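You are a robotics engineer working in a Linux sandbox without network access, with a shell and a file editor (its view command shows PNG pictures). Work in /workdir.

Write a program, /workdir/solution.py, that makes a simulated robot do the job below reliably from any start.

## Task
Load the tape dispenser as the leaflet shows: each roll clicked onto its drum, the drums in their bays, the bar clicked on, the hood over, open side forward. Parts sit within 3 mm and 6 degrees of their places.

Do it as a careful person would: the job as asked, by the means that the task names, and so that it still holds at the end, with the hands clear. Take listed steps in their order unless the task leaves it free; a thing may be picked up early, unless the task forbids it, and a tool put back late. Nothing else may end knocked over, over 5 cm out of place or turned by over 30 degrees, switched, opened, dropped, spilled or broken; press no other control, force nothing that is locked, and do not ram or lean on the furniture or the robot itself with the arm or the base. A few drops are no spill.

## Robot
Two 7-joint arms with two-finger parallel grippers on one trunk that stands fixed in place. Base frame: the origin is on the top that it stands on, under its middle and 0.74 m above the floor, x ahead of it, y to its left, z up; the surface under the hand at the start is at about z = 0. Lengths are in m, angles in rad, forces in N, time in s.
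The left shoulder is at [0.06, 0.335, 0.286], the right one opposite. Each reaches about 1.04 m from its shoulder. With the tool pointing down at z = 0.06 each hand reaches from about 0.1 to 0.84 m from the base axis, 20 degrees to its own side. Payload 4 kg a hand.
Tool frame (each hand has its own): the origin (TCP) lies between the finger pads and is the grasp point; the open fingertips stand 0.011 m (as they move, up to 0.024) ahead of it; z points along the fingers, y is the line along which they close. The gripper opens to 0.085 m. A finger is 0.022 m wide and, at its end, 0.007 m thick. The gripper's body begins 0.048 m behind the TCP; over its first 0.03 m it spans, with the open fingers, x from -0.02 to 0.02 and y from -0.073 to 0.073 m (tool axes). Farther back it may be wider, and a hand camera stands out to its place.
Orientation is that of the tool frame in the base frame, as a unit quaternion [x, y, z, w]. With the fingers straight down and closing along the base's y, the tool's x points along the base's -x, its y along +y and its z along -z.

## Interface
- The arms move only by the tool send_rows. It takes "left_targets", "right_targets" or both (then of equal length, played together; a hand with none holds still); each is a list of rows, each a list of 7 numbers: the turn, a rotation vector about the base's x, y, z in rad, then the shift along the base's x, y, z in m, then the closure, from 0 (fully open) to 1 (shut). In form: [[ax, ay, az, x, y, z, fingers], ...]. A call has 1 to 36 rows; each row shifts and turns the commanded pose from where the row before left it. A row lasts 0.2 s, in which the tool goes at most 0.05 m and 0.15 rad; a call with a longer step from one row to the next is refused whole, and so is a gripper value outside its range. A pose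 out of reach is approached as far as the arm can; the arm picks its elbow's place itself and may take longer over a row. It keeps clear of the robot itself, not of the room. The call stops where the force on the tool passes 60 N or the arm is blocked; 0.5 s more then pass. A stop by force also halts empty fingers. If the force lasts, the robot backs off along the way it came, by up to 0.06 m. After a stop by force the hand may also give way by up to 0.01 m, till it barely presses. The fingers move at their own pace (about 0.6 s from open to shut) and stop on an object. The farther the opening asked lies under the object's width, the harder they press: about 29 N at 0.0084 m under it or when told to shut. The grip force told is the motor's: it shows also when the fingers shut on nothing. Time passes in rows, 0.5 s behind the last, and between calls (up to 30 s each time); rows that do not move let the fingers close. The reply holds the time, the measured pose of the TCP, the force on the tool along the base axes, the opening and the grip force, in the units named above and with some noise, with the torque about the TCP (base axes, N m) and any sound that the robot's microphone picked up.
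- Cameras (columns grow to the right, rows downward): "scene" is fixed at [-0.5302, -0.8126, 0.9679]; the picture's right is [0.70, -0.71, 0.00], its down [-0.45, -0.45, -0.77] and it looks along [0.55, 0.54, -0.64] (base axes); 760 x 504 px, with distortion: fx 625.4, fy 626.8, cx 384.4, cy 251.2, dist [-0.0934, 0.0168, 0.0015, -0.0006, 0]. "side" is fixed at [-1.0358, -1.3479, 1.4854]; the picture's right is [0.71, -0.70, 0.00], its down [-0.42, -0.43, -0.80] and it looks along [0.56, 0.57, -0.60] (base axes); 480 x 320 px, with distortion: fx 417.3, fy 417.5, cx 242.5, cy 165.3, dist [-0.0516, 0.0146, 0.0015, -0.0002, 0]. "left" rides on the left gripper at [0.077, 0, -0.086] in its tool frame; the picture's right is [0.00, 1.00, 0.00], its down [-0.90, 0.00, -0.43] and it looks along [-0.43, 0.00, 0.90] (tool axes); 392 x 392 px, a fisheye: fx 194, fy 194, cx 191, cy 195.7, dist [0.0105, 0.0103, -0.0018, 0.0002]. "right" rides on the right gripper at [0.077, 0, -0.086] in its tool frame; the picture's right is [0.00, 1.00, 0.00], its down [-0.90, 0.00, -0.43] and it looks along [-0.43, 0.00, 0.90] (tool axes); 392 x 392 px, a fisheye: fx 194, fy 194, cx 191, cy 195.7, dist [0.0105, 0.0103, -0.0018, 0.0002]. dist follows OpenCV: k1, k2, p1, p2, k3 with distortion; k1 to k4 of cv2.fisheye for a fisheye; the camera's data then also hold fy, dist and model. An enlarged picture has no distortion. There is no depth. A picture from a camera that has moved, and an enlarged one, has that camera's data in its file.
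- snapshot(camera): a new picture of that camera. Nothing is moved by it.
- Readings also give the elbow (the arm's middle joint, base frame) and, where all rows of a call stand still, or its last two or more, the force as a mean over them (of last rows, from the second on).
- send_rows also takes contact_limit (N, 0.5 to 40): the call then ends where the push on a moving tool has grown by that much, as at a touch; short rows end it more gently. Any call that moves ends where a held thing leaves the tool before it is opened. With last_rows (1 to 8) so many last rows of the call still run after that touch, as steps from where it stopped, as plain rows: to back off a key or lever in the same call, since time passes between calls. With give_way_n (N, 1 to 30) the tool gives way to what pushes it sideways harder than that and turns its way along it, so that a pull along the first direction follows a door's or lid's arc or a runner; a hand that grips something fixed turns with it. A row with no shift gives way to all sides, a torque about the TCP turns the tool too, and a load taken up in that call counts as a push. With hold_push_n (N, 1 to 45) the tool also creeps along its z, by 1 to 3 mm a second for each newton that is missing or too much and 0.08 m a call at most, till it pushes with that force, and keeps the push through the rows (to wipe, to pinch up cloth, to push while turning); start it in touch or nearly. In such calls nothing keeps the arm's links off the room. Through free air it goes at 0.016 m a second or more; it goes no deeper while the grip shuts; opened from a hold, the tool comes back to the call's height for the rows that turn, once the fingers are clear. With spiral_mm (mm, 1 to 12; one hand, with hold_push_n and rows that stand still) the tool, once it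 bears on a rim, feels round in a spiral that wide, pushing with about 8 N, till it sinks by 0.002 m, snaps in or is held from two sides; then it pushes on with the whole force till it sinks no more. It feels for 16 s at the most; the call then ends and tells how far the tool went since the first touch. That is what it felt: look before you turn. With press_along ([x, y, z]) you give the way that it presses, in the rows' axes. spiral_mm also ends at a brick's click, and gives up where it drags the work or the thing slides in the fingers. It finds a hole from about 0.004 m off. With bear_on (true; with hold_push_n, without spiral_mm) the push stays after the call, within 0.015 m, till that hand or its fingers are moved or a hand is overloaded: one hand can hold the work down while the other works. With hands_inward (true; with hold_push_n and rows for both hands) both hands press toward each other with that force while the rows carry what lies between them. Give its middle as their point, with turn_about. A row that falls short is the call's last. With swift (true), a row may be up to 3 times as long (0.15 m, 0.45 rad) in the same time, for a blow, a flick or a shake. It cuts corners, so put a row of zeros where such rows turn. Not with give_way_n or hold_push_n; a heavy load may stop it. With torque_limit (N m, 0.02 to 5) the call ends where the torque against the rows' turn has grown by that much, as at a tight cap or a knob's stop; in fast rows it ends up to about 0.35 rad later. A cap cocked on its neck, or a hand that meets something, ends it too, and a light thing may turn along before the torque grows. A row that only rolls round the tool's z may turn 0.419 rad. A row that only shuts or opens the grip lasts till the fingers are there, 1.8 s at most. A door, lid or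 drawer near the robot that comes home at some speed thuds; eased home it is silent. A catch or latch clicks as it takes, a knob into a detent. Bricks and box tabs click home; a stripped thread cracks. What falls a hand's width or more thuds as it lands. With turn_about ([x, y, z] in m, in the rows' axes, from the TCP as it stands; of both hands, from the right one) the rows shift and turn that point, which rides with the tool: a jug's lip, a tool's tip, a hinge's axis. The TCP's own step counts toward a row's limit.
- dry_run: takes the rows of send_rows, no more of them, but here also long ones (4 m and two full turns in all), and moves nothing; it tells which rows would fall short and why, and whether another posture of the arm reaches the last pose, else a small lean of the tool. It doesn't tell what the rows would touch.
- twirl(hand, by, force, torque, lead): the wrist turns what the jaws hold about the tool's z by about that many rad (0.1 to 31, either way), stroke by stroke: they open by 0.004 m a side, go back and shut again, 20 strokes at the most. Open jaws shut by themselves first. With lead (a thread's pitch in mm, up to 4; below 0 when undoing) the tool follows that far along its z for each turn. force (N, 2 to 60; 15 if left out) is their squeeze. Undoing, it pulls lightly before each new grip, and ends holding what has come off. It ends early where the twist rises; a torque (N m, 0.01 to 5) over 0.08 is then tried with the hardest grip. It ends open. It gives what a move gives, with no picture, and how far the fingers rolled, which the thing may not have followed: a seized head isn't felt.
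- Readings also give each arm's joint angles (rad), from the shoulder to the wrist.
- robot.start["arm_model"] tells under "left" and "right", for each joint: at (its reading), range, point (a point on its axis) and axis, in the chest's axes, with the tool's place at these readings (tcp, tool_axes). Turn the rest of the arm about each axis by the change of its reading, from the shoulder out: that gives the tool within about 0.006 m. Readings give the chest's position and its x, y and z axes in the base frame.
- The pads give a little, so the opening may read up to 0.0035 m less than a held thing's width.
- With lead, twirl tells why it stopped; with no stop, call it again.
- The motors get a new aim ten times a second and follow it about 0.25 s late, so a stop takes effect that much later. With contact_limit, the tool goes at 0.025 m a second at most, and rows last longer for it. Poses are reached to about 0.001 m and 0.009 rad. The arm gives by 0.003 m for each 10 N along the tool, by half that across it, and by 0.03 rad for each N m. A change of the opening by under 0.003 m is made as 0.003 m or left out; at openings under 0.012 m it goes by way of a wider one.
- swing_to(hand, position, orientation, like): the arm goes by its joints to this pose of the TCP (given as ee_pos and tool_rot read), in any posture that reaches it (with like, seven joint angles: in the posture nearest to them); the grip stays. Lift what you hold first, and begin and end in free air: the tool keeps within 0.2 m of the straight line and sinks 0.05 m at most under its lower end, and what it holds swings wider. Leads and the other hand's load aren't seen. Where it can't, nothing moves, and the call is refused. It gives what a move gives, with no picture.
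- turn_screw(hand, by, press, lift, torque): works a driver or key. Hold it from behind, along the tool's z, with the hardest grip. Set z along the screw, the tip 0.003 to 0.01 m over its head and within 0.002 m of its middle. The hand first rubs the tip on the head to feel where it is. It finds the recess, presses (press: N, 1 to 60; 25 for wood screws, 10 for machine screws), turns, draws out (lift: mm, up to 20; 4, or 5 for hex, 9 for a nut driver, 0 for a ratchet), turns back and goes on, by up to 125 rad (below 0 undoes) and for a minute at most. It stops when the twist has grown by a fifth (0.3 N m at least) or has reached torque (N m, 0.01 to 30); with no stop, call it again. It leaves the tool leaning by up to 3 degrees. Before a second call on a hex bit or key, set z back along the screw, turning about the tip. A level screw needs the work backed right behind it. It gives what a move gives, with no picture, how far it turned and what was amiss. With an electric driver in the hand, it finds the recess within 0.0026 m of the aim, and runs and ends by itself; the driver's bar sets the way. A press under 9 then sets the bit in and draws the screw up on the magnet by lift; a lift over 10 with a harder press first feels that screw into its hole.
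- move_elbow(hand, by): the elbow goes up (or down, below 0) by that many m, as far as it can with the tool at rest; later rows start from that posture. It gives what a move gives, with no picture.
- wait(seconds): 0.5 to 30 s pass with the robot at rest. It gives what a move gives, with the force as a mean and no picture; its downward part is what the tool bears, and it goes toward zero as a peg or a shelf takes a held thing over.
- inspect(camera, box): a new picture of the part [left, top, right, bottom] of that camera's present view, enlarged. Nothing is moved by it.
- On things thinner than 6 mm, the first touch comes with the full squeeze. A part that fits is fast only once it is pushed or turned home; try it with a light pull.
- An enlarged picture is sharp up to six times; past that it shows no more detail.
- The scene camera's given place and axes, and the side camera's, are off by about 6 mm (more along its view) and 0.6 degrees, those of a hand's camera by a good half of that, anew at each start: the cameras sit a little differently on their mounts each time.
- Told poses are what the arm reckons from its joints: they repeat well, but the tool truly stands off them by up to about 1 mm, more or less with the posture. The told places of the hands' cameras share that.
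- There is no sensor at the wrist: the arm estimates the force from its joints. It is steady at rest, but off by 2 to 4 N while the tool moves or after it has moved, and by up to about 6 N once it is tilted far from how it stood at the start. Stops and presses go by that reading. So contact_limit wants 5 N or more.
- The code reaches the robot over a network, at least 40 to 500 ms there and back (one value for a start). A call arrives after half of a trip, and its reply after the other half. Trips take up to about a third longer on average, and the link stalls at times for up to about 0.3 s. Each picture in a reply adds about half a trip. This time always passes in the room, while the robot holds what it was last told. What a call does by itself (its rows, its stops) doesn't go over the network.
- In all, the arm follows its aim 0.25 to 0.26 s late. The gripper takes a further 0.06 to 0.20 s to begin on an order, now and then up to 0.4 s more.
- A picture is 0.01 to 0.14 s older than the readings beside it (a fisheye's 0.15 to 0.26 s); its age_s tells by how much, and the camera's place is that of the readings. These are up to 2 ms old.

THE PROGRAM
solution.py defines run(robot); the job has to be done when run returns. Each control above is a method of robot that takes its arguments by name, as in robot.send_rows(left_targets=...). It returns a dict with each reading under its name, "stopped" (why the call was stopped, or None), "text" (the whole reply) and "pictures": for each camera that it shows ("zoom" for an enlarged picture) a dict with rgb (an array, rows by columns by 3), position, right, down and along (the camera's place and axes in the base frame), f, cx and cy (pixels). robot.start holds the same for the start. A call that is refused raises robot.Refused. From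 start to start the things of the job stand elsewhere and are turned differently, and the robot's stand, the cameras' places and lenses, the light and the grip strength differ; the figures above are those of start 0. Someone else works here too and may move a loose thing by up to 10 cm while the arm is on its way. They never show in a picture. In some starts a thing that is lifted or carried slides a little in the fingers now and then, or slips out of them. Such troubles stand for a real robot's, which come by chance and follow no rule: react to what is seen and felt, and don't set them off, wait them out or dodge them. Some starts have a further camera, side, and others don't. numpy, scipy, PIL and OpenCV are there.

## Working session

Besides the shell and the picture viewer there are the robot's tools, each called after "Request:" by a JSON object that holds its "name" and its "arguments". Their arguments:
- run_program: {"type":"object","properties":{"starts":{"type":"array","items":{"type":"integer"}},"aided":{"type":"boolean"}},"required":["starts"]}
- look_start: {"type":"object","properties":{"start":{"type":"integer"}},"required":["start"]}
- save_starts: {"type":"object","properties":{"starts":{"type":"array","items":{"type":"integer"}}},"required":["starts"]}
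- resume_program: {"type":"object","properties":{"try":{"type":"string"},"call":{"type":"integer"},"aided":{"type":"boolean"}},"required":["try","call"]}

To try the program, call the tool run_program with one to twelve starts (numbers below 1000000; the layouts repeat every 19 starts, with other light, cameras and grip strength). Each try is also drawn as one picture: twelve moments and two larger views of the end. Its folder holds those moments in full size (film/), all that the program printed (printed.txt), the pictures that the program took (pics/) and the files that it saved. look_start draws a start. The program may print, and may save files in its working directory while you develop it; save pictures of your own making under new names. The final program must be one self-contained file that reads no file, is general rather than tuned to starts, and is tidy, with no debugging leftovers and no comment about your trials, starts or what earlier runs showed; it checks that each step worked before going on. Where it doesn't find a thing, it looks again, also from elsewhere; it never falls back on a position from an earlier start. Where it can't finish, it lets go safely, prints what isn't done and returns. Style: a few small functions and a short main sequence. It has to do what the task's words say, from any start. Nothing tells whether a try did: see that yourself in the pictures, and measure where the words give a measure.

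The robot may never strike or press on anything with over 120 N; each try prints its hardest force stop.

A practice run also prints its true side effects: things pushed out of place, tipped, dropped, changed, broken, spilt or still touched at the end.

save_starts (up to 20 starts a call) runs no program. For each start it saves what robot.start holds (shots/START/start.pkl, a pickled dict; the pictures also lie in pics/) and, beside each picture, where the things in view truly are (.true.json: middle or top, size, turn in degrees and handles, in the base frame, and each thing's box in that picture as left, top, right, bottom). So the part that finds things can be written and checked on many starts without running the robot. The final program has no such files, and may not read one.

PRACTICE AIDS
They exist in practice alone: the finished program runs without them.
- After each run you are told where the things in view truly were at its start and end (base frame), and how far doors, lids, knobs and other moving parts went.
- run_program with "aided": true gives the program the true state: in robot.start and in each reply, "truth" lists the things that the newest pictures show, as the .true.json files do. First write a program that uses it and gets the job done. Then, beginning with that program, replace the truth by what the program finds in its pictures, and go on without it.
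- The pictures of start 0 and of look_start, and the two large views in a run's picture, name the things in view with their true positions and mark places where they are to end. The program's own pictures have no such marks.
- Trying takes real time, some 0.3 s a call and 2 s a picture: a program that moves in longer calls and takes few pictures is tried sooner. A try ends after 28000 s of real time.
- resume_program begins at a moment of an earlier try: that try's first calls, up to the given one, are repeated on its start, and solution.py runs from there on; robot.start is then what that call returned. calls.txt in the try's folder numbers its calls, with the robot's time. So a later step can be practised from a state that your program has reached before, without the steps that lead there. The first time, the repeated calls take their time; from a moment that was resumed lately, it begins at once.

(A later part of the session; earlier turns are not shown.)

```bash
cd /workdir; cat src/a_shapes.py src/b_arm.py
```

```text
"""Loads the tape dispenser: rolls onto drums, drums into their bays, then the bar and the hood.

Every thing has a small solid model. The models are found in the pictures by their edges and
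colours, and the same models keep the arms clear of the things. A pose is a 4 x 4 matrix.
"""
import itertools
from collections import namedtuple
from functools import lru_cache

import cv2
import numpy as np
from scipy.optimize import least_squares
from scipy.sparse.csgraph import dijkstra
from scipy.spatial import ConvexHull, cKDTree
from scipy.spatial.distance import cdist
from scipy.spatial.transform import Rotation

MM = 0.001
DEG = np.pi / 180
X, Y, Z = np.eye(3)
RANDOM = np.random.default_rng(0)


class Trouble(Exception):
    """A step didn't work out."""


class Missing(Trouble):
    """A thing can't be found."""


class Refusal(Trouble):
    """The robot won't do a call."""


# ---------------------------------------------------------------- poses

def frame(shift=(0, 0, 0), turn=(0, 0, 0)):
    pose = np.eye(4)
    pose[:3, :3] = Rotation.from_rotvec(turn).as_matrix()
    pose[:3, 3] = shift
    return pose


def spin(angle, axis=Z):
    return frame(turn=angle * np.asarray(axis))


def raised(pose, height):
    return frame(height * Z) @ pose


def axes_frame(y, z, origin=(0, 0, 0)):
    pose = frame(origin)
    pose[:3, :3] = np.column_stack([np.cross(y, z), y, z])
    return pose


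def inverse(pose):
    return np.linalg.inv(pose)


def carry(pose, points):
    """The points as one pose, or each of a stack of poses, places them."""
    points = np.asarray(points, float)
    if points.ndim == 1:
        return pose[..., :3, :3] @ points + pose[..., :3, 3]
    return points @ np.swapaxes(pose[..., :3, :3], -1, -2) + pose[..., None, :3, 3]


def unit(v):
    return v / np.maximum(np.linalg.norm(v, axis=-1, keepdims=True), 1e-12)


def turn_between(a, b):
    return Rotation.from_matrix(b[..., :3, :3] @ np.swapaxes(a[..., :3, :3], -1, -2)).as_rotvec()


def apart(a, b):
    """Distance and angle between poses."""
    return (np.linalg.norm(a[..., :3, 3] - b[..., :3, 3], axis=-1),
            np.linalg.norm(turn_between(a, b), axis=-1))


# ---------------------------------------------------------------- solid models (sizes in mm)

def box(x0, x1, y0, y1, z0, z1):
    return np.array(list(itertools.product((x0, x1), (y0, y1), (z0, z1))), float)


def circle(x, y, radius, z, count=24):
    angle = np.arange(count) * 2 * np.pi / count
    return np.column_stack([x + radius * np.cos(angle), y + radius * np.sin(angle), z + 0 * angle])


def peg(x, y, radius, z0, z1, top=None, count=24):
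    return np.vstack([circle(x, y, radius, z0, count), circle(x, y, top or radius, z1, count)])


def slab(x0, x1, outline):
    """An outline in y and z, drawn out along x."""
    return np.array([(x, y, z) for x in (x0, x1) for y, z in outline], float)


def ring_edges(x, y, radius, z):
    points = circle(x, y, radius, z, max(12, int(2 * radius)))
    out = unit(points - (x, y, z))
    return np.stack([points * MM, np.cross(Z, out), 0 * out + Z, out], 1)


def hull_edges(hull, step):
    """Samples along the edges: place, direction and the normals of the two faces."""
    samples = []
    for face, (corners, neighbours) in enumerate(zip(hull.simplices, hull.neighbors)):
        for k, other in enumerate(neighbours):
            n1, n2 = hull.equations[[face, other], :3]
            if face < other and n1 @ n2 < 0.9999:
                a, b = hull.points[np.delete(corners, k)]
                count = max(1, round(np.linalg.norm(b - a) / step))
                samples += [(a + (b - a) * (i + 0.5) / count, unit(b - a), n1, n2) for i in range(count)]
    return np.array(samples)


def hull_skin(hull, step=4 * MM):
    samples = []
    for a, b, c in hull.points[hull.simplices]:
        count = int(max(np.linalg.norm([b - a, c - a, c - b], axis=1)) / step) + 1
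        u, v = np.nonzero(np.add.outer(np.arange(count + 1), np.arange(count + 1)) <= count)
        samples.append(a + np.outer(u / count, b - a) + np.outer(v / count, c - a))
    return np.vstack(samples)


def thinned(points, step):
    """Indices of one point for each cell of a grid."""
    return np.unique(np.floor(points / step + 0.37), axis=0, return_index=True)[1]


def inside(solids, points):
    return np.any([np.all(points @ s[:, :3].T + s[:, 3] < 0, 1) for s in solids], 0)


def hidden(solids, points, eye):
    """Which points have one of the convex solids between them and the eye."""
    covered = np.zeros(len(points), bool)
    for planes in solids:
        height = points @ planes[:, :3].T + planes[:, 3] + 0.3 * MM
        rise = (eye - points) @ planes[:, :3].T
        cross = -height / np.where(np.abs(rise) < 1e-12, 1e-12, rise)
        enter = np.where(rise < 0, cross, 0).max(1).clip(0)
        covered |= enter < np.where(rise > -1e-12, cross, 1).min(1).clip(None, 1)
    return covered


class Shape:
    """Convex pieces, given by their corners, with rings drawn on them and patches of colour.

    Creases show from every side; edges of round or clear pieces show only as outlines.
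    """

    def __init__(self, pieces, paint, rings=(), drawn=None, clear=(), step=3):
        def hulls(corner_sets):
            return [ConvexHull(corners * MM) for corners in corner_sets]

        self.solids = [np.unique(hull.equations.round(7), axis=0) for hull in hulls(pieces)]
        edges = np.concatenate([hull_edges(hull, step * MM) for hull in hulls(drawn or pieces)])
        if not drawn:
            place, _, n1, n2 = edges.transpose(1, 0, 2)
            filled = sum(inside(self.solids, place + 0.4 * MM * (i * n1 + j * n2))
                         for i, j in ((1, -1), (1, 1), (-1, 1)))
            edges = edges[filled % 2 == 0]
        sharp = np.sum(edges[:, 2] * edges[:, 3], 1) < 0.9
        self.creases = np.concatenate([edges[sharp]] + [ring_edges(*ring) for ring in rings])
        self.outlines = np.concatenate([edges[~sharp]] + [hull_edges(hull, step * MM) for hull in hulls(clear)])
        skin = np.vstack([hull_skin(hull) for hull in hulls([*pieces, *clear])])
        self.skin = skin[thinned(skin, 3 * MM)]
        self.paint = {colour: np.array(points, float) * MM for colour, points in paint.items()}

    def join(self, other, pose):
        """Takes in another shape that sits on this one."""
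        def moved(edges):
            return edges @ pose[:3, :3].T + np.outer((1, 0, 0, 0), pose[:3, 3])

        self.creases = np.concatenate([self.creases, moved(other.creases)])
        self.outlines = np.concatenate([self.outlines, moved(other.outlines)])
        self.skin = np.vstack([self.skin, carry(pose, other.skin)])
        self.solids += [planes @ inverse(pose) for planes in other.solids]
        self.paint.update({colour: carry(pose, points) for colour, points in other.paint.items()})
        return self

    def visible(self, eye):
        """The edge samples that show from a place given in the shape's own frame."""
        place, _, n1, n2 = self.outlines.transpose(1, 0, 2)
        grazed = np.sum(n1 * (eye - place), 1) * np.sum(n2 * (eye - place), 1) < 0
        edges = np.concatenate([self.creases, self.outlines[grazed]])
        return edges[~hidden(self.solids, edges[:, 0], eye)]


def lattice(xs, ys, z):
    return list(itertools.product(xs, ys, [z]))


ROLL_WIDTH = {"yellow": 12, "red": 24, "blue": 36}
BAY_X = {"yellow": -60, "red": -12, "blue": 48}
AXLE_Y, AXLE_Z = 16, 70
ROLL_OUTER, ROLL_INNER, ROLL_SEAT = 45.5, 38, 13
POST_X, POST_Y, POST_Z = 72, -70, 52
PLATE_Z = 14
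HOLES_X, HOLE_FLOOR = (-102, 0, 102), 4
QUARTERS = [spin(k * 90 * DEG) for k in range(4)]


def dispenser_shape():
    pieces = [box(-105, 105, -86, 86, 0, PLATE_Z)]
    for x, web in ((-81, (-7, 0)), (-39, (-1.5, 1.5)), (15, (-1.5, 1.5)), (81, (0, 7))):
        for side in (-1, 1):
            outline = ((5.4, PLATE_Z), (36, PLATE_Z), (17, 84), (10.4, 84), (5.4, 76))
            pieces.append(slab(x - 7, x + 7, [(AXLE_Y + side * y, z) for y, z in outline]))
        pieces.append(box(x - 7, x + 7, AXLE_Y - 5.4, AXLE_Y + 5.4, PLATE_Z, 65))
        pieces.append(box(x + web[0], x + web[1], AXLE_Y - 5.4, AXLE_Y + 5.4, 65, 76))
    for side in (-1, 1):
        pieces.append(peg(side * POST_X, POST_Y, 6, PLATE_Z, POST_Z))
        pieces.append(peg(side * POST_X, POST_Y, 2.7, POST_Z, 62))
        pieces += [box(side * 88 - 10, side * 88 + 10, y - 2, y + 2, PLATE_Z, 20) for y in (-42, 74.5)]
    dots = {"yellow": -61, "red": -12, "blue": 49}
    paint = {"teal": lattice(range(-96, 97, 24), (-78, -34, 16, 64), PLATE_Z)}
    return Shape(pieces, paint, rings=[(x, -51, 8.5, PLATE_Z) for x in dots.values()], step=4)


def drum_pieces(width):
    top = ROLL_SEAT + width
    spoke = slab(-2, 2, ((0, ROLL_SEAT), (37.5, ROLL_SEAT), (37.5, top - 4), (34.5, top), (0, top)))
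    arms = [carry(turn, piece) for turn in QUARTERS for piece in (spoke, box(-5, 5, 0, 43, 10, ROLL_SEAT))]
    return [peg(0, 0, 5, 0, top + 13), peg(0, 0, 10, 10, top)] + arms


def drum_paint(colour):
    top = ROLL_SEAT + ROLL_WIDTH[colour]
    return {colour: [carry(turn, (r, 0, top - 1)) for turn in QUARTERS for r in (6, 14, 22, 30)]}


def roll_shape(width):
    rims = [circle(0, 0, r, z) for r in (ROLL_INNER + 0.6, ROLL_OUTER - 0.3) for z in (0.3, width - 0.3)]
    pieces = [np.vstack([rim[[k - 1, k]] for rim in rims]) for k in range(24)]
    return Shape(pieces, {"cream": circle(0, 0, 41.7, width)}, rings=[(0, 0, ROLL_INNER, z) for z in (0, width)],
                 drawn=[peg(0, 0, ROLL_OUTER, 0, width, count=64)])


def drum_shape(colour):
    return Shape(drum_pieces(ROLL_WIDTH[colour]), drum_paint(colour), step=2.5)


def loaded_shape(colour, pinch=0.0):
    """A drum with its roll, which a grip across its faces makes narrower by a share."""
    width = ROLL_WIDTH[colour]
    return drum_shape(colour).join(roll_shape(width * (1 - pinch)), frame((ROLL_SEAT + width * pinch / 2) * MM * Z))


def bar_shape():
    return Shape([box(-88, 88, -8, 8, -6, 6)], {"steel": lattice(range(-56, 57, 14), [0], 6)},
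                 rings=[(x, 0, 3, z) for x in (-POST_X, POST_X) for z in (-6, 6)])


def hood_shape():
    """The short skirt is what tells the front from the back, so it counts twice."""
    skirt, back = box(-89, 89, -55, -52, 75, 112), box(-89, 89, 52, 55, 0, 112)
    walls = [box(-89, 89, -55, 55, 109, 112), box(-92, -89, -55, 55, 0, 112), box(89, 92, -55, 55, 0, 112)]
    return Shape([peg(0, 0, 11.5, 112, 115), peg(0, 0, 9.5, 115, 135)],
                 {"black": [*circle(0, 0, 4, 132, 6), *circle(0, 0, 4, 122, 6)]}, clear=[skirt, skirt, back, *walls])


def board_shape():
    paint = {"wood": lattice((-140, -70, -35, 35, 70, 140), (-36, -18, 18, 36), PLATE_Z)}
    return Shape([box(-150, 150, -48, 48, 0, PLATE_Z)], paint,
                 rings=[(x, 0, 5.3, PLATE_Z) for x in HOLES_X], step=5)


def leaflet_shape():
    sheet = [(x, -96 + 148 * k, 265 * k) for x in range(-180, 181, 40) for k in (0.12, 0.36, 0.6, 0.84)]
    return Shape([slab(-210, 210, ((-96, 0), (52, 266), (96, 0)))], {"cream": sheet}, step=10)


def carton_shape():
    return Shape([box(-100, 100, -55, 55, 0, 110)], {"wood": lattice(range(-80, 81, 40), (-40, 0, 40), 110)},
                 step=6)


# ---------------------------------------------------------------- the robot's body

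SIDES = ("left", "right")
OPEN = 0.085
PAD_HALF = 0.011


def tip_reach(opening):
    """How far the fingertips stand ahead of the TCP."""
    return 0.011 + np.sqrt(0.0567 ** 2 - (opening / 2 - 0.0055) ** 2) - 0.043


def box_balls(x0, x1, y0, y1, z0, z1, radius):
    """Balls (x, y, z, radius) that fill a box given in mm."""
    spans = [np.linspace(a + radius, b - radius, int(np.ceil((b - a - 2 * radius) / (1.5 * radius))) + 1)
             if b - a > 2 * radius else [(a + b) / 2] for a, b in ((x0, x1), (y0, y1), (z0, z1))]
    return np.array(list(itertools.product(*spans, [radius]))) * MM


def rod_balls(a, b, radius, count):
    """Balls along the line from a to b, or along each of many such lines."""
    centres = a[..., None, :] + np.linspace(0, 1, count)[:, None] * (b - a)[..., None, :]
    return np.concatenate([centres, np.full((*centres.shape[:-1], 1), radius)], -1)


@lru_cache(maxsize=None)
def hand_balls(opening):
    gap, tip = opening / 2 / MM, tip_reach(opening) / MM
    finger = np.vstack([box_balls(-12, 12, gap - 0.5, gap + 8, tip - 16, tip + 0.5, 4.3),
                        box_balls(-12.5, 12.5, gap - 0.5, gap + 13.5, tip - 42, tip - 7, 7),
                        box_balls(-16, 16, gap, gap + 31, tip - 64, tip - 33, 13),
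                        box_balls(-22, 22, 0, 64 + gap / 4, -98, -42, 22)])
    return np.vstack([finger, finger * (1, -1, 1, 1), box_balls(-40, 40, -40, 40, -190, -80, 40),
                      box_balls(-57, -25, -28, 28, -122, -78, 16), box_balls(30, 98, -26, 26, -116, -80, 18),
                      box_balls(30, 78, -48, 48, -168, -132, 18)])


def placed_balls(pose, balls):
    centres = carry(pose, balls[:, :3])
    return np.concatenate([centres, np.broadcast_to(balls[:, 3:], (*centres.shape[:-1], 1))], -1)


MAST = np.vstack([box_balls(-58, 58, -58, 58, -30, 110, 58), box_balls(-130, 90, -45, 45, 60, 130, 35),
                  rod_balls(np.array([0.01, 0, 0.1]), np.array([-0.21, 0, 0.95]), 0.03, 30),
                  box_balls(-260, -120, -80, 80, 850, 980, 60)])


class Chain:
    """Kinematics of one arm, for many postures at once."""

    def __init__(self, start, side):
        model = start["arm_model"][side]
        chest = axes_frame(*np.array(start["chest axes"])[1:], start["chest position"])
        self.zero, self.limits = np.array(model["at"]), np.array(model["range"])
        self.points = carry(chest, model["point"])
        self.axes = unit(np.array(model["axis"]) @ chest[:3, :3].T)
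        self.cross = np.cross(np.eye(3), self.axes[:, None])
        self.tool = chest @ axes_frame(*unit(np.array(model["tool_axes"]))[1:], model["tcp"])
        self.column = rod_balls(self.points[0] * (1, 1, 0), self.points[1] + 0.02 * Z, 0.06, 10)

    def forward(self, joints):
        """Tool poses, and a point and the axis of each joint."""
        turn = (np.atleast_2d(joints) - self.zero)[..., None, None]
        steps = np.eye(3) + np.sin(turn) * self.cross + (1 - np.cos(turn)) * (self.cross @ self.cross)
        link = np.tile(np.eye(4), (len(turn), 1, 1))
        points, axes = [], []
        for k in range(7):
            points.append(carry(link, self.points[k]))
            axes.append(link[:, :3, :3] @ self.axes[k])
            link[:, :3, :3] = link[:, :3, :3] @ steps[:, k]
            link[:, :3, 3] = points[-1] - link[:, :3, :3] @ self.points[k]
        return link @ self.tool, np.stack(points, 1), np.stack(axes, 1)

    def facing(self, bearing, lean=0.3, bend=1.7):
        """Elbow-up postures toward these bearings, with the tool pointing down."""
        bearing = np.atleast_1d(bearing)
        joints = np.tile([0, lean, 0, bend, 0, np.pi - lean - bend, 0.0], (len(bearing), 1))
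        joints[:, 0] = bearing * self.axes[0, 2]
        return joints

    def solve(self, poses, joints=None):
        """Postures with the elbow up that reach the poses, and which of them do."""
        if joints is None:
            wrist = carry(poses, -0.31 * Z) - self.points[0]
            joints = self.facing(np.arctan2(wrist[:, 1], wrist[:, 0]).clip(-2.6, 2.6))
            tool, _, axes = self.forward(joints)
            joints[:, 6] = np.arctan2(np.sum(np.cross(tool[:, :3, 1], poses[:, :3, 1]) * axes[:, 6], 1),
                                      np.sum(tool[:, :3, 1] * poses[:, :3, 1], 1))
        joints = np.array(np.broadcast_to(joints, (len(poses), 7)))
        for rounds_left in range(28, 0, -1):
            tool, points, axes = self.forward(joints)
            miss = np.hstack([poses[:, :3, 3] - tool[:, :3, 3], 0.3 * turn_between(tool, poses)])
            rates = np.concatenate([np.cross(axes, tool[:, None, :3, 3] - points), 0.3 * axes], 2)
            drift = np.outer(-0.3 * joints[:, 2] * (rounds_left > 5), np.eye(7)[2])
            wanted = miss - np.einsum("nj,nji->ni", drift, rates)
            damped = np.swapaxes(rates, 1, 2) @ rates + 2e-4 * np.eye(6)
            step = drift + (rates @ np.linalg.solve(damped, wanted[..., None]))[..., 0]
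            joints += step / np.maximum(1, np.abs(step).max(1, keepdims=True) / 0.4)
            joints[:, 6] = (joints[:, 6] + np.pi) % (2 * np.pi) - np.pi
            joints[:, :6] = joints[:, :6].clip(self.limits[:6, 0] + 0.04, self.limits[:6, 1] - 0.04)
        return joints, (np.linalg.norm(miss, axis=1) < 0.5 * MM) & (np.abs(joints[:, 6]) < 2.9)

    def balls(self, joints, carried):
        """The moving links, then the balls that ride with the tool."""
        tool, points, _ = self.forward(joints)
        shoulder, elbow, wrist = points[:, 1], points[:, 3], points[:, 5]
        return np.concatenate([rod_balls(shoulder, elbow, 0.064, 10)[:, 2:], rod_balls(elbow, wrist, 0.058, 8),
                               rod_balls(wrist, carry(tool, -0.19 * Z), 0.05, 4), placed_balls(tool, carried)], 1)
```

```bash
cd /workdir; cat src/c_vision.py src/d_search.py src/e_things.py
```

```text
# ---------------------------------------------------------------- pictures

def camera_pose(picture):
    axes = np.column_stack([picture["right"], picture["down"], picture["along"]])
    return frame(picture["position"], Rotation.from_matrix(axes).as_rotvec())


class View:
    """A picture with its camera, and the balls of the robot that may be in the way."""

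    def __init__(self, picture, camera, mounts, body):
        self.rgb, self.camera, self.mounts = picture["rgb"], camera, mounts
        self.told = camera_pose(picture)
        self.focal = np.array([picture["f"], picture.get("fy", picture["f"])])
        self.middle = np.array([picture["cx"], picture["cy"]])
        self.model, self.lens = picture.get("model"), picture.get("dist")
        self.size = np.array(self.rgb.shape[1::-1])
        self.body = body[np.linalg.norm(body[:, :3] - picture["position"], axis=1) > body[:, 3] + 0.02]
        self.cache = {}

    @property
    def pose(self):
        return self.told @ self.mounts[self.camera]

    def project(self, points):
        """Pixels of the points; far outside the picture for those that the lens doesn't take in."""
        pose = self.pose
        local = (points - pose[:3, 3]) @ pose[:3, :3]
        flat = local[..., :2] / np.maximum(local[..., 2:], 1e-6)
        square = np.sum(flat * flat, -1, keepdims=True).clip(1e-12, 9)
        if self.model == "fisheye":
            angle = np.arctan(np.sqrt(square))
            flat = flat * angle * np.polyval([*self.lens[::-1], 1], angle * angle) / np.sqrt(square)
        elif self.model:
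            k1, k2, p1, p2, k3 = self.lens
            skew = np.array([p2, p1])
            flat = flat * (np.polyval([k3, k2, k1, 1], square) + 2 * flat @ skew[:, None]) + square * skew
        return np.where(square < 3.5, flat * self.focal + self.middle, -1e4)

    def shows(self, points, margin=3):
        """Which points are in the picture and not behind the robot."""
        pixels = self.project(points)
        shown = np.all((pixels > margin) & (pixels < self.size - 1 - margin), 1)
        eye = self.pose[:3, 3]
        rays, centres = points[shown] - eye, self.body[:, :3] - eye
        along = unit(rays) @ centres.T
        gap = self.body[:, 3] ** 2 - np.sum(centres * centres, 1) + along ** 2
        front = along - np.sqrt(gap.clip(0)) < np.linalg.norm(rays, axis=1, keepdims=True)
        shown[shown] = ~np.any((gap > 0) & (along > 0) & front, 1)
        return shown

    def edge_field(self, blur):
        """The structure tensor of the picture, with the level of its grain."""
        if blur not in self.cache:
            self.cache[blur] = edge_tensor(self.rgb.astype(np.float32), blur)
        return self.cache[blur]


def edge_tensor(image, blur):
    """For each pixel the edge's energy and its direction, as cosine and sine of twice the angle."""
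    image = cv2.GaussianBlur(image, (0, 0), blur)
    across, down = cv2.Sobel(image, -1, 1, 0), cv2.Sobel(image, -1, 0, 1)
    xx, yy, xy = (cv2.transform(product, np.ones((1, 3), np.float32))
                  for product in (across * across, down * down, across * down))
    return np.dstack([xx + yy, xx - yy, 2 * xy]), float(np.median((xx + yy)[::3, ::3])) + 1e-6


def sample(image, pixels):
    pixels = pixels.astype(np.float32)
    return cv2.remap(image, pixels[..., 0], pixels[..., 1], cv2.INTER_LINEAR)


def doubled(normals):
    return np.stack([normals[..., 0] ** 2 - normals[..., 1] ** 2, 2 * normals[..., 0] * normals[..., 1]], -1)


# ---------------------------------------------------------------- fitting a model to close views

class Outline:
    """The edges of a model in one view, and how they move there with the model's parameters."""

    def __init__(self, view, edges, place, values):
        self.view = view
        points = place(values, edges[:, 0])
        self.pixels = view.project(points)
        along = unit(view.project(place(values, edges[:, 0] + 0.1 * MM * edges[:, 1])) - self.pixels)
        self.normals = along[:, ::-1] * (1, -1)
        self.rates = np.stack([(view.project(place(values + nudge, edges[:, 0])) - self.pixels) / 1e-5
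                               for nudge in 1e-5 * np.eye(len(values))], -1).clip(-1e5, 1e5)
        self.scale = view.focal[0] / np.linalg.norm(points.mean(0) - view.pose[:3, 3])

    def support(self, steps, slack):
        """How well the picture's edges bear out each of many steps of the parameters."""
        tensor, grain = self.view.edge_field(1.2)
        field = cv2.GaussianBlur(tensor[..., 1:] / (tensor[..., :1] + 8 * grain), (0, 0),
                                 max(0.8, slack * self.scale))
        some = slice(None, None, 1 + len(self.pixels) // 250)
        pixels = self.pixels[some] + np.moveaxis(self.rates[some] @ steps.T, -1, 0)
        return np.sum(sample(field, pixels) * doubled(self.normals[some]), (1, 2)) * some.step

    def match(self, reach):
        """Offset (m) of the nearest like edge across each sample, and the trust in it."""
        tensor, grain = self.view.edge_field(1.0)
        span = max(2.0, round(reach * self.scale))
        offsets = np.arange(-span, span + 0.1, 0.5)
        line = sample(tensor, self.pixels[:, None] + offsets[:, None] * self.normals[:, None])
        response = np.sum(line[..., 1:] * doubled(self.normals)[:, None], -1)
        before, here, after = response[:, :-2], response[:, 1:-1], response[:, 2:]
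        trust = (here / (line[:, 1:-1, 0] + 6 * grain) * (here >= before) * (here > after)).clip(0)
        merit = trust * np.exp(-0.7 * (offsets[1:-1] / span) ** 2) * here.clip(1e-9) ** 0.15
        best = np.arange(len(merit)), merit.argmax(1)
        vertex = (before - after)[best] / (before - 2 * here + after)[best].clip(None, -1e-9)
        return (offsets[1:-1][best[1]] + 0.25 * vertex.clip(-1, 1)) / self.scale, trust[best]


def fit(views, edges_in, place, spread):
    """The parameters that lay a model's edges on those of the pictures, and the share that fits.

    place(values, points) puts model points into the room; spread tells how far each value
    may be from zero. A random search that narrows is followed by robust least squares.
    """
    def outlines(values):
        return [Outline(view, edges, place, values) for view, edges in shown if len(edges) > 5]

    values, cover = np.zeros(len(spread)), np.diag(spread ** 2)
    shown = [(view, edges_in(values, view)) for view in views]
    for slack in (2.0, 1.5, 1.1, 0.8, 0.6, 0.4):
        if not (lines := outlines(values)):
            return values, 0.0
        steps = np.vstack([0 * values, RANDOM.multivariate_normal(0 * values, cover, 1200)])
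        merit = sum(line.support(steps, slack * MM) for line in lines)
        merit *= np.exp(-0.02 * np.mean(((values + steps) / spread) ** 2, 1))
        best = steps[np.argsort(-merit)[:24]]
        cover = 1.5 * np.cov(best.T) + 0.08 * cover
        values = values + best[0]
    shown = [(view, edges_in(values, view)) for view in views]
    for reach in (2.0, 1.5, 1.0, 1.0, 0.8):
        if not (lines := outlines(values)):
            return values, 0.0
        rates = np.vstack([np.einsum("ni,nij->nj", k.normals, k.rates) / k.scale for k in lines])
        offset, trust = np.hstack([line.match(reach * MM) for line in lines])
        pixel = np.hstack([np.full(len(k.pixels), max(1 / k.scale, 0.3 * MM)) for k in lines])
        step = 0 * values
        for _ in range(5):
            weight = trust ** 2 / (pixel ** 2 * reach + (offset - rates @ step) ** 2) / 8
            step = np.linalg.solve(rates.T @ (rates * weight[:, None]) + np.diag(spread ** -2.0),
                                   rates.T @ (weight * offset) - values / spread ** 2)
        values = values + step
    return values, float(np.mean((trust > 0.4) & (np.abs(offset - rates @ step) < 0.25 * MM + 0.7 * pixel)))


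# ---------------------------------------------------------------- searching the table

CELL = 4 * MM
TABLE_AREA = np.array([[-0.3, -1.1], [1.25, 1.1]])
# Red over green, green over blue and brightness, as logarithms against the table: mean, then spread.
COLOURS = {"teal": ((-0.22, -0.03, -0.45), (0.09, 0.07, 0.45)), "wood": ((0.19, 0.29, 0), (0.07, 0.09, 0.3)),
           "yellow": ((0.2, 0.85, -0.15), (0.12, 0.3, 0.4)), "red": ((0.75, 0.13, -0.4), (0.3, 0.16, 0.45)),
           "blue": ((-0.2, -0.38, -0.3), (0.2, 0.14, 0.4)), "cream": ((0, 0.03, 0.36), (0.06, 0.06, 0.18)),
           "steel": ((-0.02, -0.02, 0.4), (0.06, 0.06, 0.3)), "black": ((0, 0, -1.0), (0.08, 0.08, 0.4))}


def table_tint(view):
    """The picture as logarithms against the colour of the table."""
    spots = np.array(lattice(np.arange(0, 0.7, 0.015), np.arange(-0.6, 0.6, 0.015), 0))
    spots = spots[view.shows(spots)]
    image = np.log(view.rgb.astype(np.float32) + 8)
    seen = sample(image, view.project(spots)[None])[0] if len(spots) > 60 else image[::4, ::4].reshape(-1, 3)
    greys = seen[np.ptp(seen, axis=1) <= np.median(np.ptp(seen, axis=1)) + 0.05]
    return image - np.median(greys, 0)


class TopView:
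    """Maps of edges and colours at any height over the table, merged from several views."""

    def __init__(self, views, area, screens):
        self.views, self.screens, self.corner = views, screens, area[0]
        self.tints = [table_tint(view) for view in views]
        self.coarse = np.ceil((area[1] - area[0]) / (4 * CELL)).astype(int)
        self.layers = {}

    def layer(self, level):
        if level not in self.layers:
            xs, ys = (self.corner[k] + (4 * np.arange(self.coarse[k]) + 1.5) * CELL for k in (0, 1))
            points = np.array(lattice(xs, ys, level * CELL))
            total, weights = 0, 0.05
            for view, tint in zip(self.views, self.tints):
                eye = view.pose[:3, 3]
                shown = view.shows(points)
                for solids, pose in self.screens:
                    shown &= ~hidden(solids, carry(inverse(pose), points), carry(inverse(pose), eye))
                rays = eye - points
                blur = np.linalg.norm(rays, axis=1) / view.focal[0] / unit(rays)[:, 2].clip(0.05) ** 0.5
                weight = shown / (1 + (blur / CELL) ** 4) * (1 if view.camera in SIDES else 0.25)
                weight = self.refined(cv2.erode(weight.reshape(self.coarse), None))
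                image = sample(tint, self.refined(view.project(points)))
                total = total + weight[..., None] * self.features(image)
                weights = weights + weight
            self.layers[level] = np.ascontiguousarray(np.moveaxis(total / weights[..., None], -1, 0))
        return self.layers[level]

    def refined(self, coarse):
        return cv2.resize(coarse.reshape(*self.coarse, -1).astype(np.float32), None, fx=4, fy=4)

    @staticmethod
    def features(image):
        tensor, _ = edge_tensor(image, 0.6)
        edges = cv2.GaussianBlur(tensor[..., 1:] / (tensor[..., :1] + 0.08), (0, 0), 0.7)
        mix = np.array([[1, -1, 0], [0, 1, -1], [1 / 3] * 3])
        likes = [cv2.transform(image, np.c_[mix, -np.array(mean)] / np.array(spread)[:, None])
                 for mean, spread in COLOURS.values()]
        return cv2.merge([edges] + [cv2.exp(cv2.transform(k * k, np.full((1, 3), -0.5))) for k in likes])

    def gathered(self, points, channel, weights):
        """For every place on the table, the weighted sum of a map at these offsets from it."""
        total = np.zeros(4 * self.coarse, np.float32)
        for (i, j, level), weight in zip(np.round(points / CELL).astype(int), weights):
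            rows, columns = (np.s_[max(0, -k):max(0, n - max(0, k))] for k, n in zip((i, j), total.shape))
            source = self.layer(level)[channel][max(0, i):, max(0, j):]
            target = total[rows, columns]
            target += np.float32(weight) * source[:target.shape[0], :target.shape[1]]
        return total

    def scores(self, shape, pose):
        edges = shape.visible(carry(inverse(pose), 5 * Z + 0.01 * X))
        edges = edges[np.abs(edges[:, 1] @ pose[2, :3]) < 0.5]
        edges = edges[np.linspace(0, len(edges) - 1, 70).astype(int)]
        places, normals = carry(pose, edges[:, 0]), unit(edges[:, 1] @ pose[:2, :3].T) * (1, -1)
        outline = sum(self.gathered(places, k, doubled(normals)[:, k] / len(edges)) for k in (0, 1))
        tones = [self.gathered(carry(pose, points), 2 + list(COLOURS).index(colour), [1 / len(points)] * len(points))
                 for colour, points in shape.paint.items()]
        return outline.clip(0) * np.prod(tones, 0) ** (1 / len(tones))

    def candidates(self, shape, rests, count=6):
        """The likeliest poses of a shape, with their scores."""
        step = min(0.3, 1.6 * CELL / np.linalg.norm(shape.skin[:, :2], axis=1).max())
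        poses = [spin(yaw) @ rest for rest, turn in rests
                 for yaw in np.linspace(0, turn, int(turn / step) + 1, endpoint=False)]
        best, which = np.zeros(4 * self.coarse, np.float32), np.zeros(4 * self.coarse, int)
        for k, pose in enumerate(poses):
            score = self.scores(shape, pose)
            which[score > best] = k
            best = np.maximum(best, score)
        peaks = np.argwhere((best == cv2.dilate(best, np.ones((15, 15)))) & (best > 0.004))
        peaks = sorted(map(tuple, peaks), key=lambda peak: -best[peak])[:count]
        return [(float(best[p]), frame([*self.corner + np.array(p) * CELL, 0]) @ poses[which[p]]) for p in peaks]

# ---------------------------------------------------------------- the things and how they are held

Grasp = namedtuple("Grasp", "tool width opening cost")
# Poses in the frame of a base thing, the heights over them at which the aim is checked,
# and how far over them a thing may come to rest.
Goal = namedtuple("Goal", "base poses stages slack")


def yaws(step):
    return [spin(angle * DEG) for angle in range(0, 360, step)]


def pinches(point, into, closing, width, opening, tilts, copies, cost=0.0):
    """Grasps with the lowest corner of the pads at a point (mm), leaning by these degrees."""
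    grasps = []
    for tilt, across in itertools.product(sorted({*tilts, *-np.array(tilts)}), (closing, -closing)):
        z = carry(spin(tilt * DEG, across), into)
        x = np.cross(across, z)
        lead = PAD_HALF * np.sign(tilt) * (x - np.cross(across, into) * max(0, 1 - abs(tilt) / 45))
        tool = axes_frame(across, z, np.array(point) * MM + lead - tip_reach(width * MM) * z)
        grasps += [Grasp(copy @ tool, width * MM, opening * MM, cost + 0.6 * (tilt / 45) ** 2) for copy in copies]
    return grasps


def stub_grasps(width):
    half_turn = yaws(15)[:12]
    return (pinches((0, 0, ROLL_SEAT + width + 2), -Z, Y, 10, 28, (0, 15, 30, 45, 58), half_turn)
            + pinches((0, 0, 8), Z, Y, 10, 28, (0, 30), half_turn))


def face_grasps(width):
    copies = [quarter @ spin(turn * DEG) for quarter in QUARTERS for turn in (35, 45, 55)]
    return pinches((30, 0, ROLL_SEAT + width / 2), -X, Z, width, width + 14, (0,), copies)


def wall_grasps(width):
    flip = frame((0, 0, width * MM), np.pi * X)
    return pinches((0, 41.7, max(2, width - 26)), -Z, Y, 8, 17, (0, 15, 30, 45, 58),
                   yaws(15) + [turn @ flip for turn in yaws(15)])


def rim_presses(width):
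    return pinches((0, 0, ROLL_SEAT + width), -Z, Y, 74, 74, (0, 15, 30, 45), yaws(15)[:12])


def bar_presses():
    return pinches((0, 0, 6), -Z, X, 4, 4, (0, 15, 30), [np.eye(4)]) + pinches(
        (0, 0, 6), -Z, Y, 0, 0, (0, 15, 30, 45), [np.eye(4)], 0.5)


def bar_grasps():
    flips = [np.eye(4), spin(np.pi, X)]
    tilts = (0, 15, 30, 45)
    flat = [pinches((x, 0, -3), -Z, Y, 16, 29, tilts, flips, abs(x) / 20) for x in (0, -25, 25, -45, 45)]
    on_edge = [pinches((x, 5, 0), Y, Z, 12, 29, tilts, flips, 1) for x in (-50, 50)]
    return sum(flat + on_edge, [])


class Thing:
    """A thing's model, the ways it can lie (tilt, turn and period in degrees), and where it is."""

    def __init__(self, name, shape, rests, grasps=(), twin=None, soft=False, pinched=None):
        self.name, self.shape, self.grasps = name, shape, list(grasps)
        self.twin, self.soft, self.pinched = twin, soft, pinched
        self.rests = []
        for tilt, turn, period in rests:
            pose = spin(tilt * DEG, X) @ spin(turn * DEG)
            self.rests.append((raised(pose, -carry(pose, shape.skin)[:, 2].min()), period * DEG))
        self.middle = (shape.skin.min(0) + shape.skin.max(0)) / 2
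        self.probes = shape.skin[thinned(shape.skin, np.ptp(shape.skin, axis=0).max() / 8)]
        self.pose, self.sure = None, False

    @property
    def centre(self):
        return carry(self.pose, self.middle)


def make_things():
    about = spin(np.pi)
    knob = pinches((0, 0, 118), -Z, Y, 19, 36, (0, 15, 30, 45), yaws(15)[:12])
    things = [Thing("leaflet", leaflet_shape(), [(0, 0, 360)]),
              Thing("carton", carton_shape(), [(0, 0, 180)]),
              Thing("dispenser", dispenser_shape(), [(0, 0, 360)], twin=about),
              Thing("board", board_shape(), [(0, 0, 180)]),
              Thing("hood", hood_shape(), [(0, 0, 180)], knob, twin=about),
              Thing("bar", bar_shape(), [(0, 0, 180), (90, 0, 180)], bar_grasps())]
    for colour, width in ROLL_WIDTH.items():
        fallen = [(tilt, 45, 360) for tilt in (19, 98, 148)]
        wheel = [(tilt, turn, 360) for tilt in (19, 90, 162) for turn in (0, 45)]
        things += [Thing(f"{colour} drum", drum_shape(colour), [(0, 0, 90), (180, 0, 90), *fallen],
                         stub_grasps(width)),
                   Thing(f"{width} mm roll", roll_shape(width), [(0, 0, 1), (90, 0, 180)], wall_grasps(width),
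                         soft=True),
                   Thing(f"loaded {colour} drum", loaded_shape(colour), [(0, 0, 90), (180, 0, 90), *wheel],
                         stub_grasps(width) + face_grasps(width), pinched=loaded_shape(colour, 0.1))]
    return {thing.name: thing for thing in things}
```

```bash
cd /workdir; cat src/f_hand.py
```

```text
# ---------------------------------------------------------------- moving

class Hand:
    """One arm: its readings, its moves and what it holds."""

    def __init__(self, bench, side):
        self.bench, self.side = bench, side
        self.chain = Chain(bench.robot.start, side)
        self.eye = inverse(self.pose) @ camera_pose(bench.robot.start["pictures"][side])
        self.asked = self.opening
        self.load, self.grip, self.width = None, None, 0
        self.shunned = []

    def reading(self, name):
        return self.bench.state[f"{self.side}_{name}"]

    @property
    def pose(self):
        return frame(self.reading("ee_pos"), Rotation.from_quat(self.reading("tool_rot")).as_rotvec())

    @property
    def joints(self):
        return np.array(self.reading("joint angles"))

    @property
    def opening(self):
        return float(np.clip(self.reading("gripper_width"), 0, OPEN))

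    @property
    def squeeze(self):
        return self.reading("finger_force")

    @property
    def other(self):
        return next(hand for hand in self.bench.hands if hand is not self)

    def carried(self):
        """The hand and its load as balls in the tool's frame."""
        if not self.load:
            return hand_balls(self.opening)
        points = carry(self.grip, self.load.probes)
        return np.vstack([hand_balls(self.opening), np.c_[points, np.full(len(points), 4 * MM)]])

    def body(self):
        return self.chain.balls(self.joints, hand_balls(self.opening))[0]

    def send(self, steps, **limits):
        rows = [[*map(float, step), 1 - self.asked / OPEN] for step in steps]
        return self.bench.call("send_rows", **{f"{self.side}_targets": rows}, **limits)

    def set_opening(self, opening):
        if abs(opening - self.asked) > 1e-4:
            self.asked = opening
            self.send([np.zeros(6)])

    def move(self, pose, speed=0.025, **limits):
        """Goes straight to the pose; tells whether the move was stopped."""
        way = np.r_[turn_between(self.pose, pose), pose[:3, 3] - self.pose[:3, 3]]
        count = min(36, int(max(np.linalg.norm(way[:3]) / 0.1, np.linalg.norm(way[3:]) / speed)) + 1)
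        return bool(self.send([way / count] * count, **limits)["stopped"])

    def reach(self, pose, **limits):
        """A straight move that has to arrive."""
        for _ in range(3):
            self.move(pose, **limits)
            self.check_load()
            distance, angle = apart(self.pose, pose)
            if distance < 3 * MM and angle < 2 * DEG:
                return
        self.shunned.append(pose)
        raise Trouble(f"the {self.side} hand was held up")

    def swing(self, joints, halvings=2):
        """Goes by the joints, in legs that are short enough to follow the planned way."""
        for goal in np.linspace(self.joints, joints, int(np.abs(joints - self.joints).max() / 1.3) + 2)[1:]:
            pose = self.chain.forward(goal)[0][0]
            try:
                self.bench.call("swing_to", hand=self.side, position=pose[:3, 3].tolist(), like=goal.tolist(),
                                orientation=Rotation.from_matrix(pose[:3, :3]).as_quat().tolist())
            except Refusal:
                if halvings:
                    self.swing((self.joints + goal) / 2, halvings - 1)
                    self.swing(goal, halvings - 1)
            self.check_load()
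            if apart(self.pose, pose)[0] > 0.015:
                raise Trouble(f"the {self.side} arm didn't get through")

    def shut_gently(self, opening):
        """Grips with about 2 N: any more would flatten a ring too much for its drum."""
        for _ in range(12):
            self.set_opening(opening + 5 * MM)
            self.asked = opening
            self.send([np.zeros(6)] * 4)
            if 1.2 < self.squeeze < 3 or opening < 6 * MM:
                return
            if self.squeeze < 2:
                opening -= (1.5 - self.squeeze) * 0.25 * MM
            else:
                opening = max(opening + 0.2 * MM, self.opening - 0.6 * MM)

    def take_hold(self, thing, grasp):
        if thing.soft:
            self.shut_gently(grasp.width)
        else:
            self.set_opening(0)
        if not -6.5 * MM < self.opening - grasp.width < 3.5 * MM or self.squeeze < 0.5:
            self.set_opening(grasp.opening)
            thing.sure = False
            raise Trouble(f"the fingers missed the {thing.name}")
        self.load, self.grip, self.width = thing, inverse(self.pose) @ thing.pose, self.opening

    def let_go(self, opening):
        self.load = None
        self.set_opening(opening)

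    def check_load(self, unseen=False):
        if self.load and (self.opening < self.width / 2 or unseen and self.squeeze < 0.5):
            thing, self.load = self.load, None
            thing.sure = False
            raise Trouble(f"the {thing.name} slipped out")


class Room:
    """What one arm has to keep clear of."""

    def __init__(self, hand, without=(), other_arm=True, extra=MAST[:0]):
        self.hand, things = hand, hand.bench.things
        skins = [carry(t.pose, t.shape.skin) for t in things.values()
                 if t.pose is not None and t is not hand.load and t not in without]
        self.things = cKDTree(np.vstack(skins + [-Z]))
        self.balls = np.vstack([MAST, extra, hand.other.chain.column] + [hand.other.body()] * other_arm)
        self.body = cKDTree(self.balls[:, :3])
        self.wall = hand.bench.wall()

    def gaps(self, joints, carried):
        """For each posture the least gap to anything but the table, and the height of its lowest point."""
        balls = self.hand.chain.balls(joints, carried)
        centres, radii = balls[..., :3], balls[..., 3]
        distance, nearest = self.body.query(centres, k=3, distance_upper_bound=0.2)
        gap = (distance - self.balls[nearest.clip(0, len(self.balls) - 1), 3]).min(-1)
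        gap = np.minimum(gap, self.things.query(centres, distance_upper_bound=0.12, eps=0.02)[0])
        gap = np.minimum(gap, centres @ self.wall[:3] + self.wall[3])
        own = np.concatenate([np.broadcast_to(self.hand.chain.column[::2], (len(balls), 5, 4)), balls[:, :5]], 1)
        far = np.linalg.norm(centres[:, 14:, None] - own[:, None, :, :3], axis=-1) - own[:, None, :, 3]
        gap[:, 14:] = np.minimum(gap[:, 14:], far.min(-1))
        return (gap - radii).min(1).clip(None, 0.06), (centres[..., 2] - radii).min(1)

    def rate(self, tools, carried, ways=(), least=3 * MM, in_tool=False, upright=0.7):
        """Cost of each tool pose, come to from these offsets, and the posture at the farthest offset."""
        chain, hand = self.hand.chain, self.hand
        _, first, copies = np.unique(tools[:, :3].round(4) + 0.0, axis=0, return_index=True, return_inverse=True)
        tools = tools[first]
        joints, fine = chain.solve(tools)
        cost = np.where(fine, upright * (np.arccos(-tools[:, 2, 2].clip(-1, 1)) / (45 * DEG)) ** 2, np.inf)
        for pose in hand.shunned:
            distance, angle = apart(tools, pose)
            cost += 3 * np.exp(-(distance / 0.15) ** 2 - (angle / 0.5) ** 2)
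        for way in (0 * Z, *ways):
            left = np.flatnonzero(cost < np.inf)
            if not len(left):
                break
            poses = tools[left]
            poses[:, :3, 3] += poses[:, :3, :3] @ way if in_tool else way
            reached, fine = chain.solve(poses, joints[left]) if way.any() else (joints[left], True)
            gap, lowest = self.gaps(reached, carried)
            fine &= (np.abs(reached - joints[left]).max(1) < 0.9) & (gap > least) & (lowest > 0)
            crowding = 3 * np.exp(-gap.clip(0) / 0.006) + 0.8 * np.exp(-gap.clip(0) / 0.03)
            cost[left] += np.where(fine, (crowding + strain(reached)) / (1 + len(ways)) ** 0.5, np.inf)
            joints[left] = reached
        cost += 0.06 * np.abs(joints - hand.joints).max(1)
        return cost[copies.ravel()], joints[copies.ravel()]

    def route(self, goal):
        """Postures that lead to the goal through free air, high over the table."""
        start, carried = self.hand.joints, self.hand.carried()
        gap, lowest = self.gaps(np.array([start, goal]), carried)
        if gap[1] < -2 * MM or lowest[1] < 0.03:
            return None
        margin = np.minimum(0.022, np.minimum(0.7 * gap, gap - 2 * MM))
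        floor = np.minimum(self.hand.bench.floor, lowest - 0.008)

        def free(joints):
            ends = np.abs(joints[:, None] - [start, goal]).max(-1) < 0.35
            gaps, heights = self.gaps(joints, carried)
            return (gaps > np.where(ends, margin, 0.022).min(1)) & (heights > floor.min())

        def leg_free(a, b):
            return free(np.linspace(a, b, int(np.abs(b - a) @ (25, 25, 15, 20, 10, 10, 4)) + 2)).all()

        if leg_free(start, goal):
            return [goal]
        between = start + RANDOM.uniform(-0.1, 1.1, (500, 1)) * (goal - start)
        drawn_in = self.hand.chain.facing(0, -0.1)[0] - between
        between += RANDOM.uniform(0, 1, (500, 1)) * drawn_in * (0, 1, 1, 1, 1, 1, 0)
        between += RANDOM.normal(size=(500, 7)) * (0.3, 0.2, 0.05, 0.25, 0.2, 0.3, 0.3) * RANDOM.uniform(0, 1.3, (500, 1))
        between = between.clip(self.hand.chain.limits[:, 0] + 0.1, self.hand.chain.limits[:, 1] - 0.1)
        nodes = np.vstack([start, goal, between[free(between)][:200]])
        lengths, checked = cdist(*[nodes * (1, 1, 0.7, 0.8, 0.5, 0.5, 0.2)] * 2) + 0.15, set()
        for _ in range(600):
            before = dijkstra(lengths, indices=1, return_predecessors=True)[1]
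            path = [0]
            while path[-1] > 1 or len(path) == 1:
                path.append(before[path[-1]])
            if path[-1] < 0:
                break
            for a, b in zip(path, path[1:]):
                if (a, b) not in checked and not leg_free(nodes[a], nodes[b]):
                    lengths[a, b] = lengths[b, a] = 0
                    break
                checked.add((a, b))
            else:
                return nodes[path[1:]]
        return None


def strain(joints):
    """A cost for postures that are stretched, twisted or near the ends of the joints."""
    size = np.abs(joints)
    return (((0.55 - size[:, 3]).clip(0) / 0.25) ** 2 + ((size[:, 3] - 2.3).clip(0) / 0.2) ** 2
            + ((size[:, 5] - 1.8).clip(0) / 0.2) ** 2 + ((size[:, 6] - 2.4).clip(0) / 0.5) ** 2
            + 2 * size[:, 2] ** 2 + 0.1 * size[:, 4] ** 2 + 0.4 * np.exp(-(size[:, 5] / 0.25) ** 2))


def make_way(hand, postures):
    """Folds the other arm away if it is near these postures."""
    other = hand.other
    busy = hand.chain.balls(postures, hand.carried()).reshape(-1, 4)[::2]

    def gap(joints):
        balls = other.chain.balls(joints, other.carried())[:, ::2]
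        return np.array([(cdist(b[:, :3], busy[:, :3]) - b[:, 3:] - busy[:, 3]).min() for b in balls])

    if gap(other.joints)[0] > 0.09:
        return
    parks = np.vstack([other.chain.facing(np.arange(-2.1, 2.2, 0.3), lean, 1.65) for lean in (-0.1, -0.35, -0.55)])
    parks[:, 6] = other.joints[6].clip(-2.5, 2.5)
    cost = 3 * np.exp(-gap(parks) / 0.06) + 0.15 * np.abs(parks - other.joints).max(1)
    cost += 0.5 * (parks[:, 0] - 0.9).clip(0) + strain(parks)
    cost[Room(other).gaps(parks, other.carried())[0] < 0.03] = np.inf
    for k in np.argsort(cost)[:3]:
        if cost[k] == np.inf or follow(other, parks[k]):
            return


def follow(hand, goal):
    """Takes an arm to a posture while the other stays; tells whether there was a way."""
    legs = Room(hand).route(goal)
    for leg in [] if legs is None else legs:
        hand.swing(leg)
    return legs is not None


def travel(hand, goal):
    make_way(hand, np.linspace(hand.joints, goal, 5)[1:])
    try:
        if not follow(hand, goal):
            raise Trouble(f"no free way for the {hand.side} arm")
    except Trouble:
        hand.shunned.append(hand.chain.forward(goal)[0][0])
        raise
```

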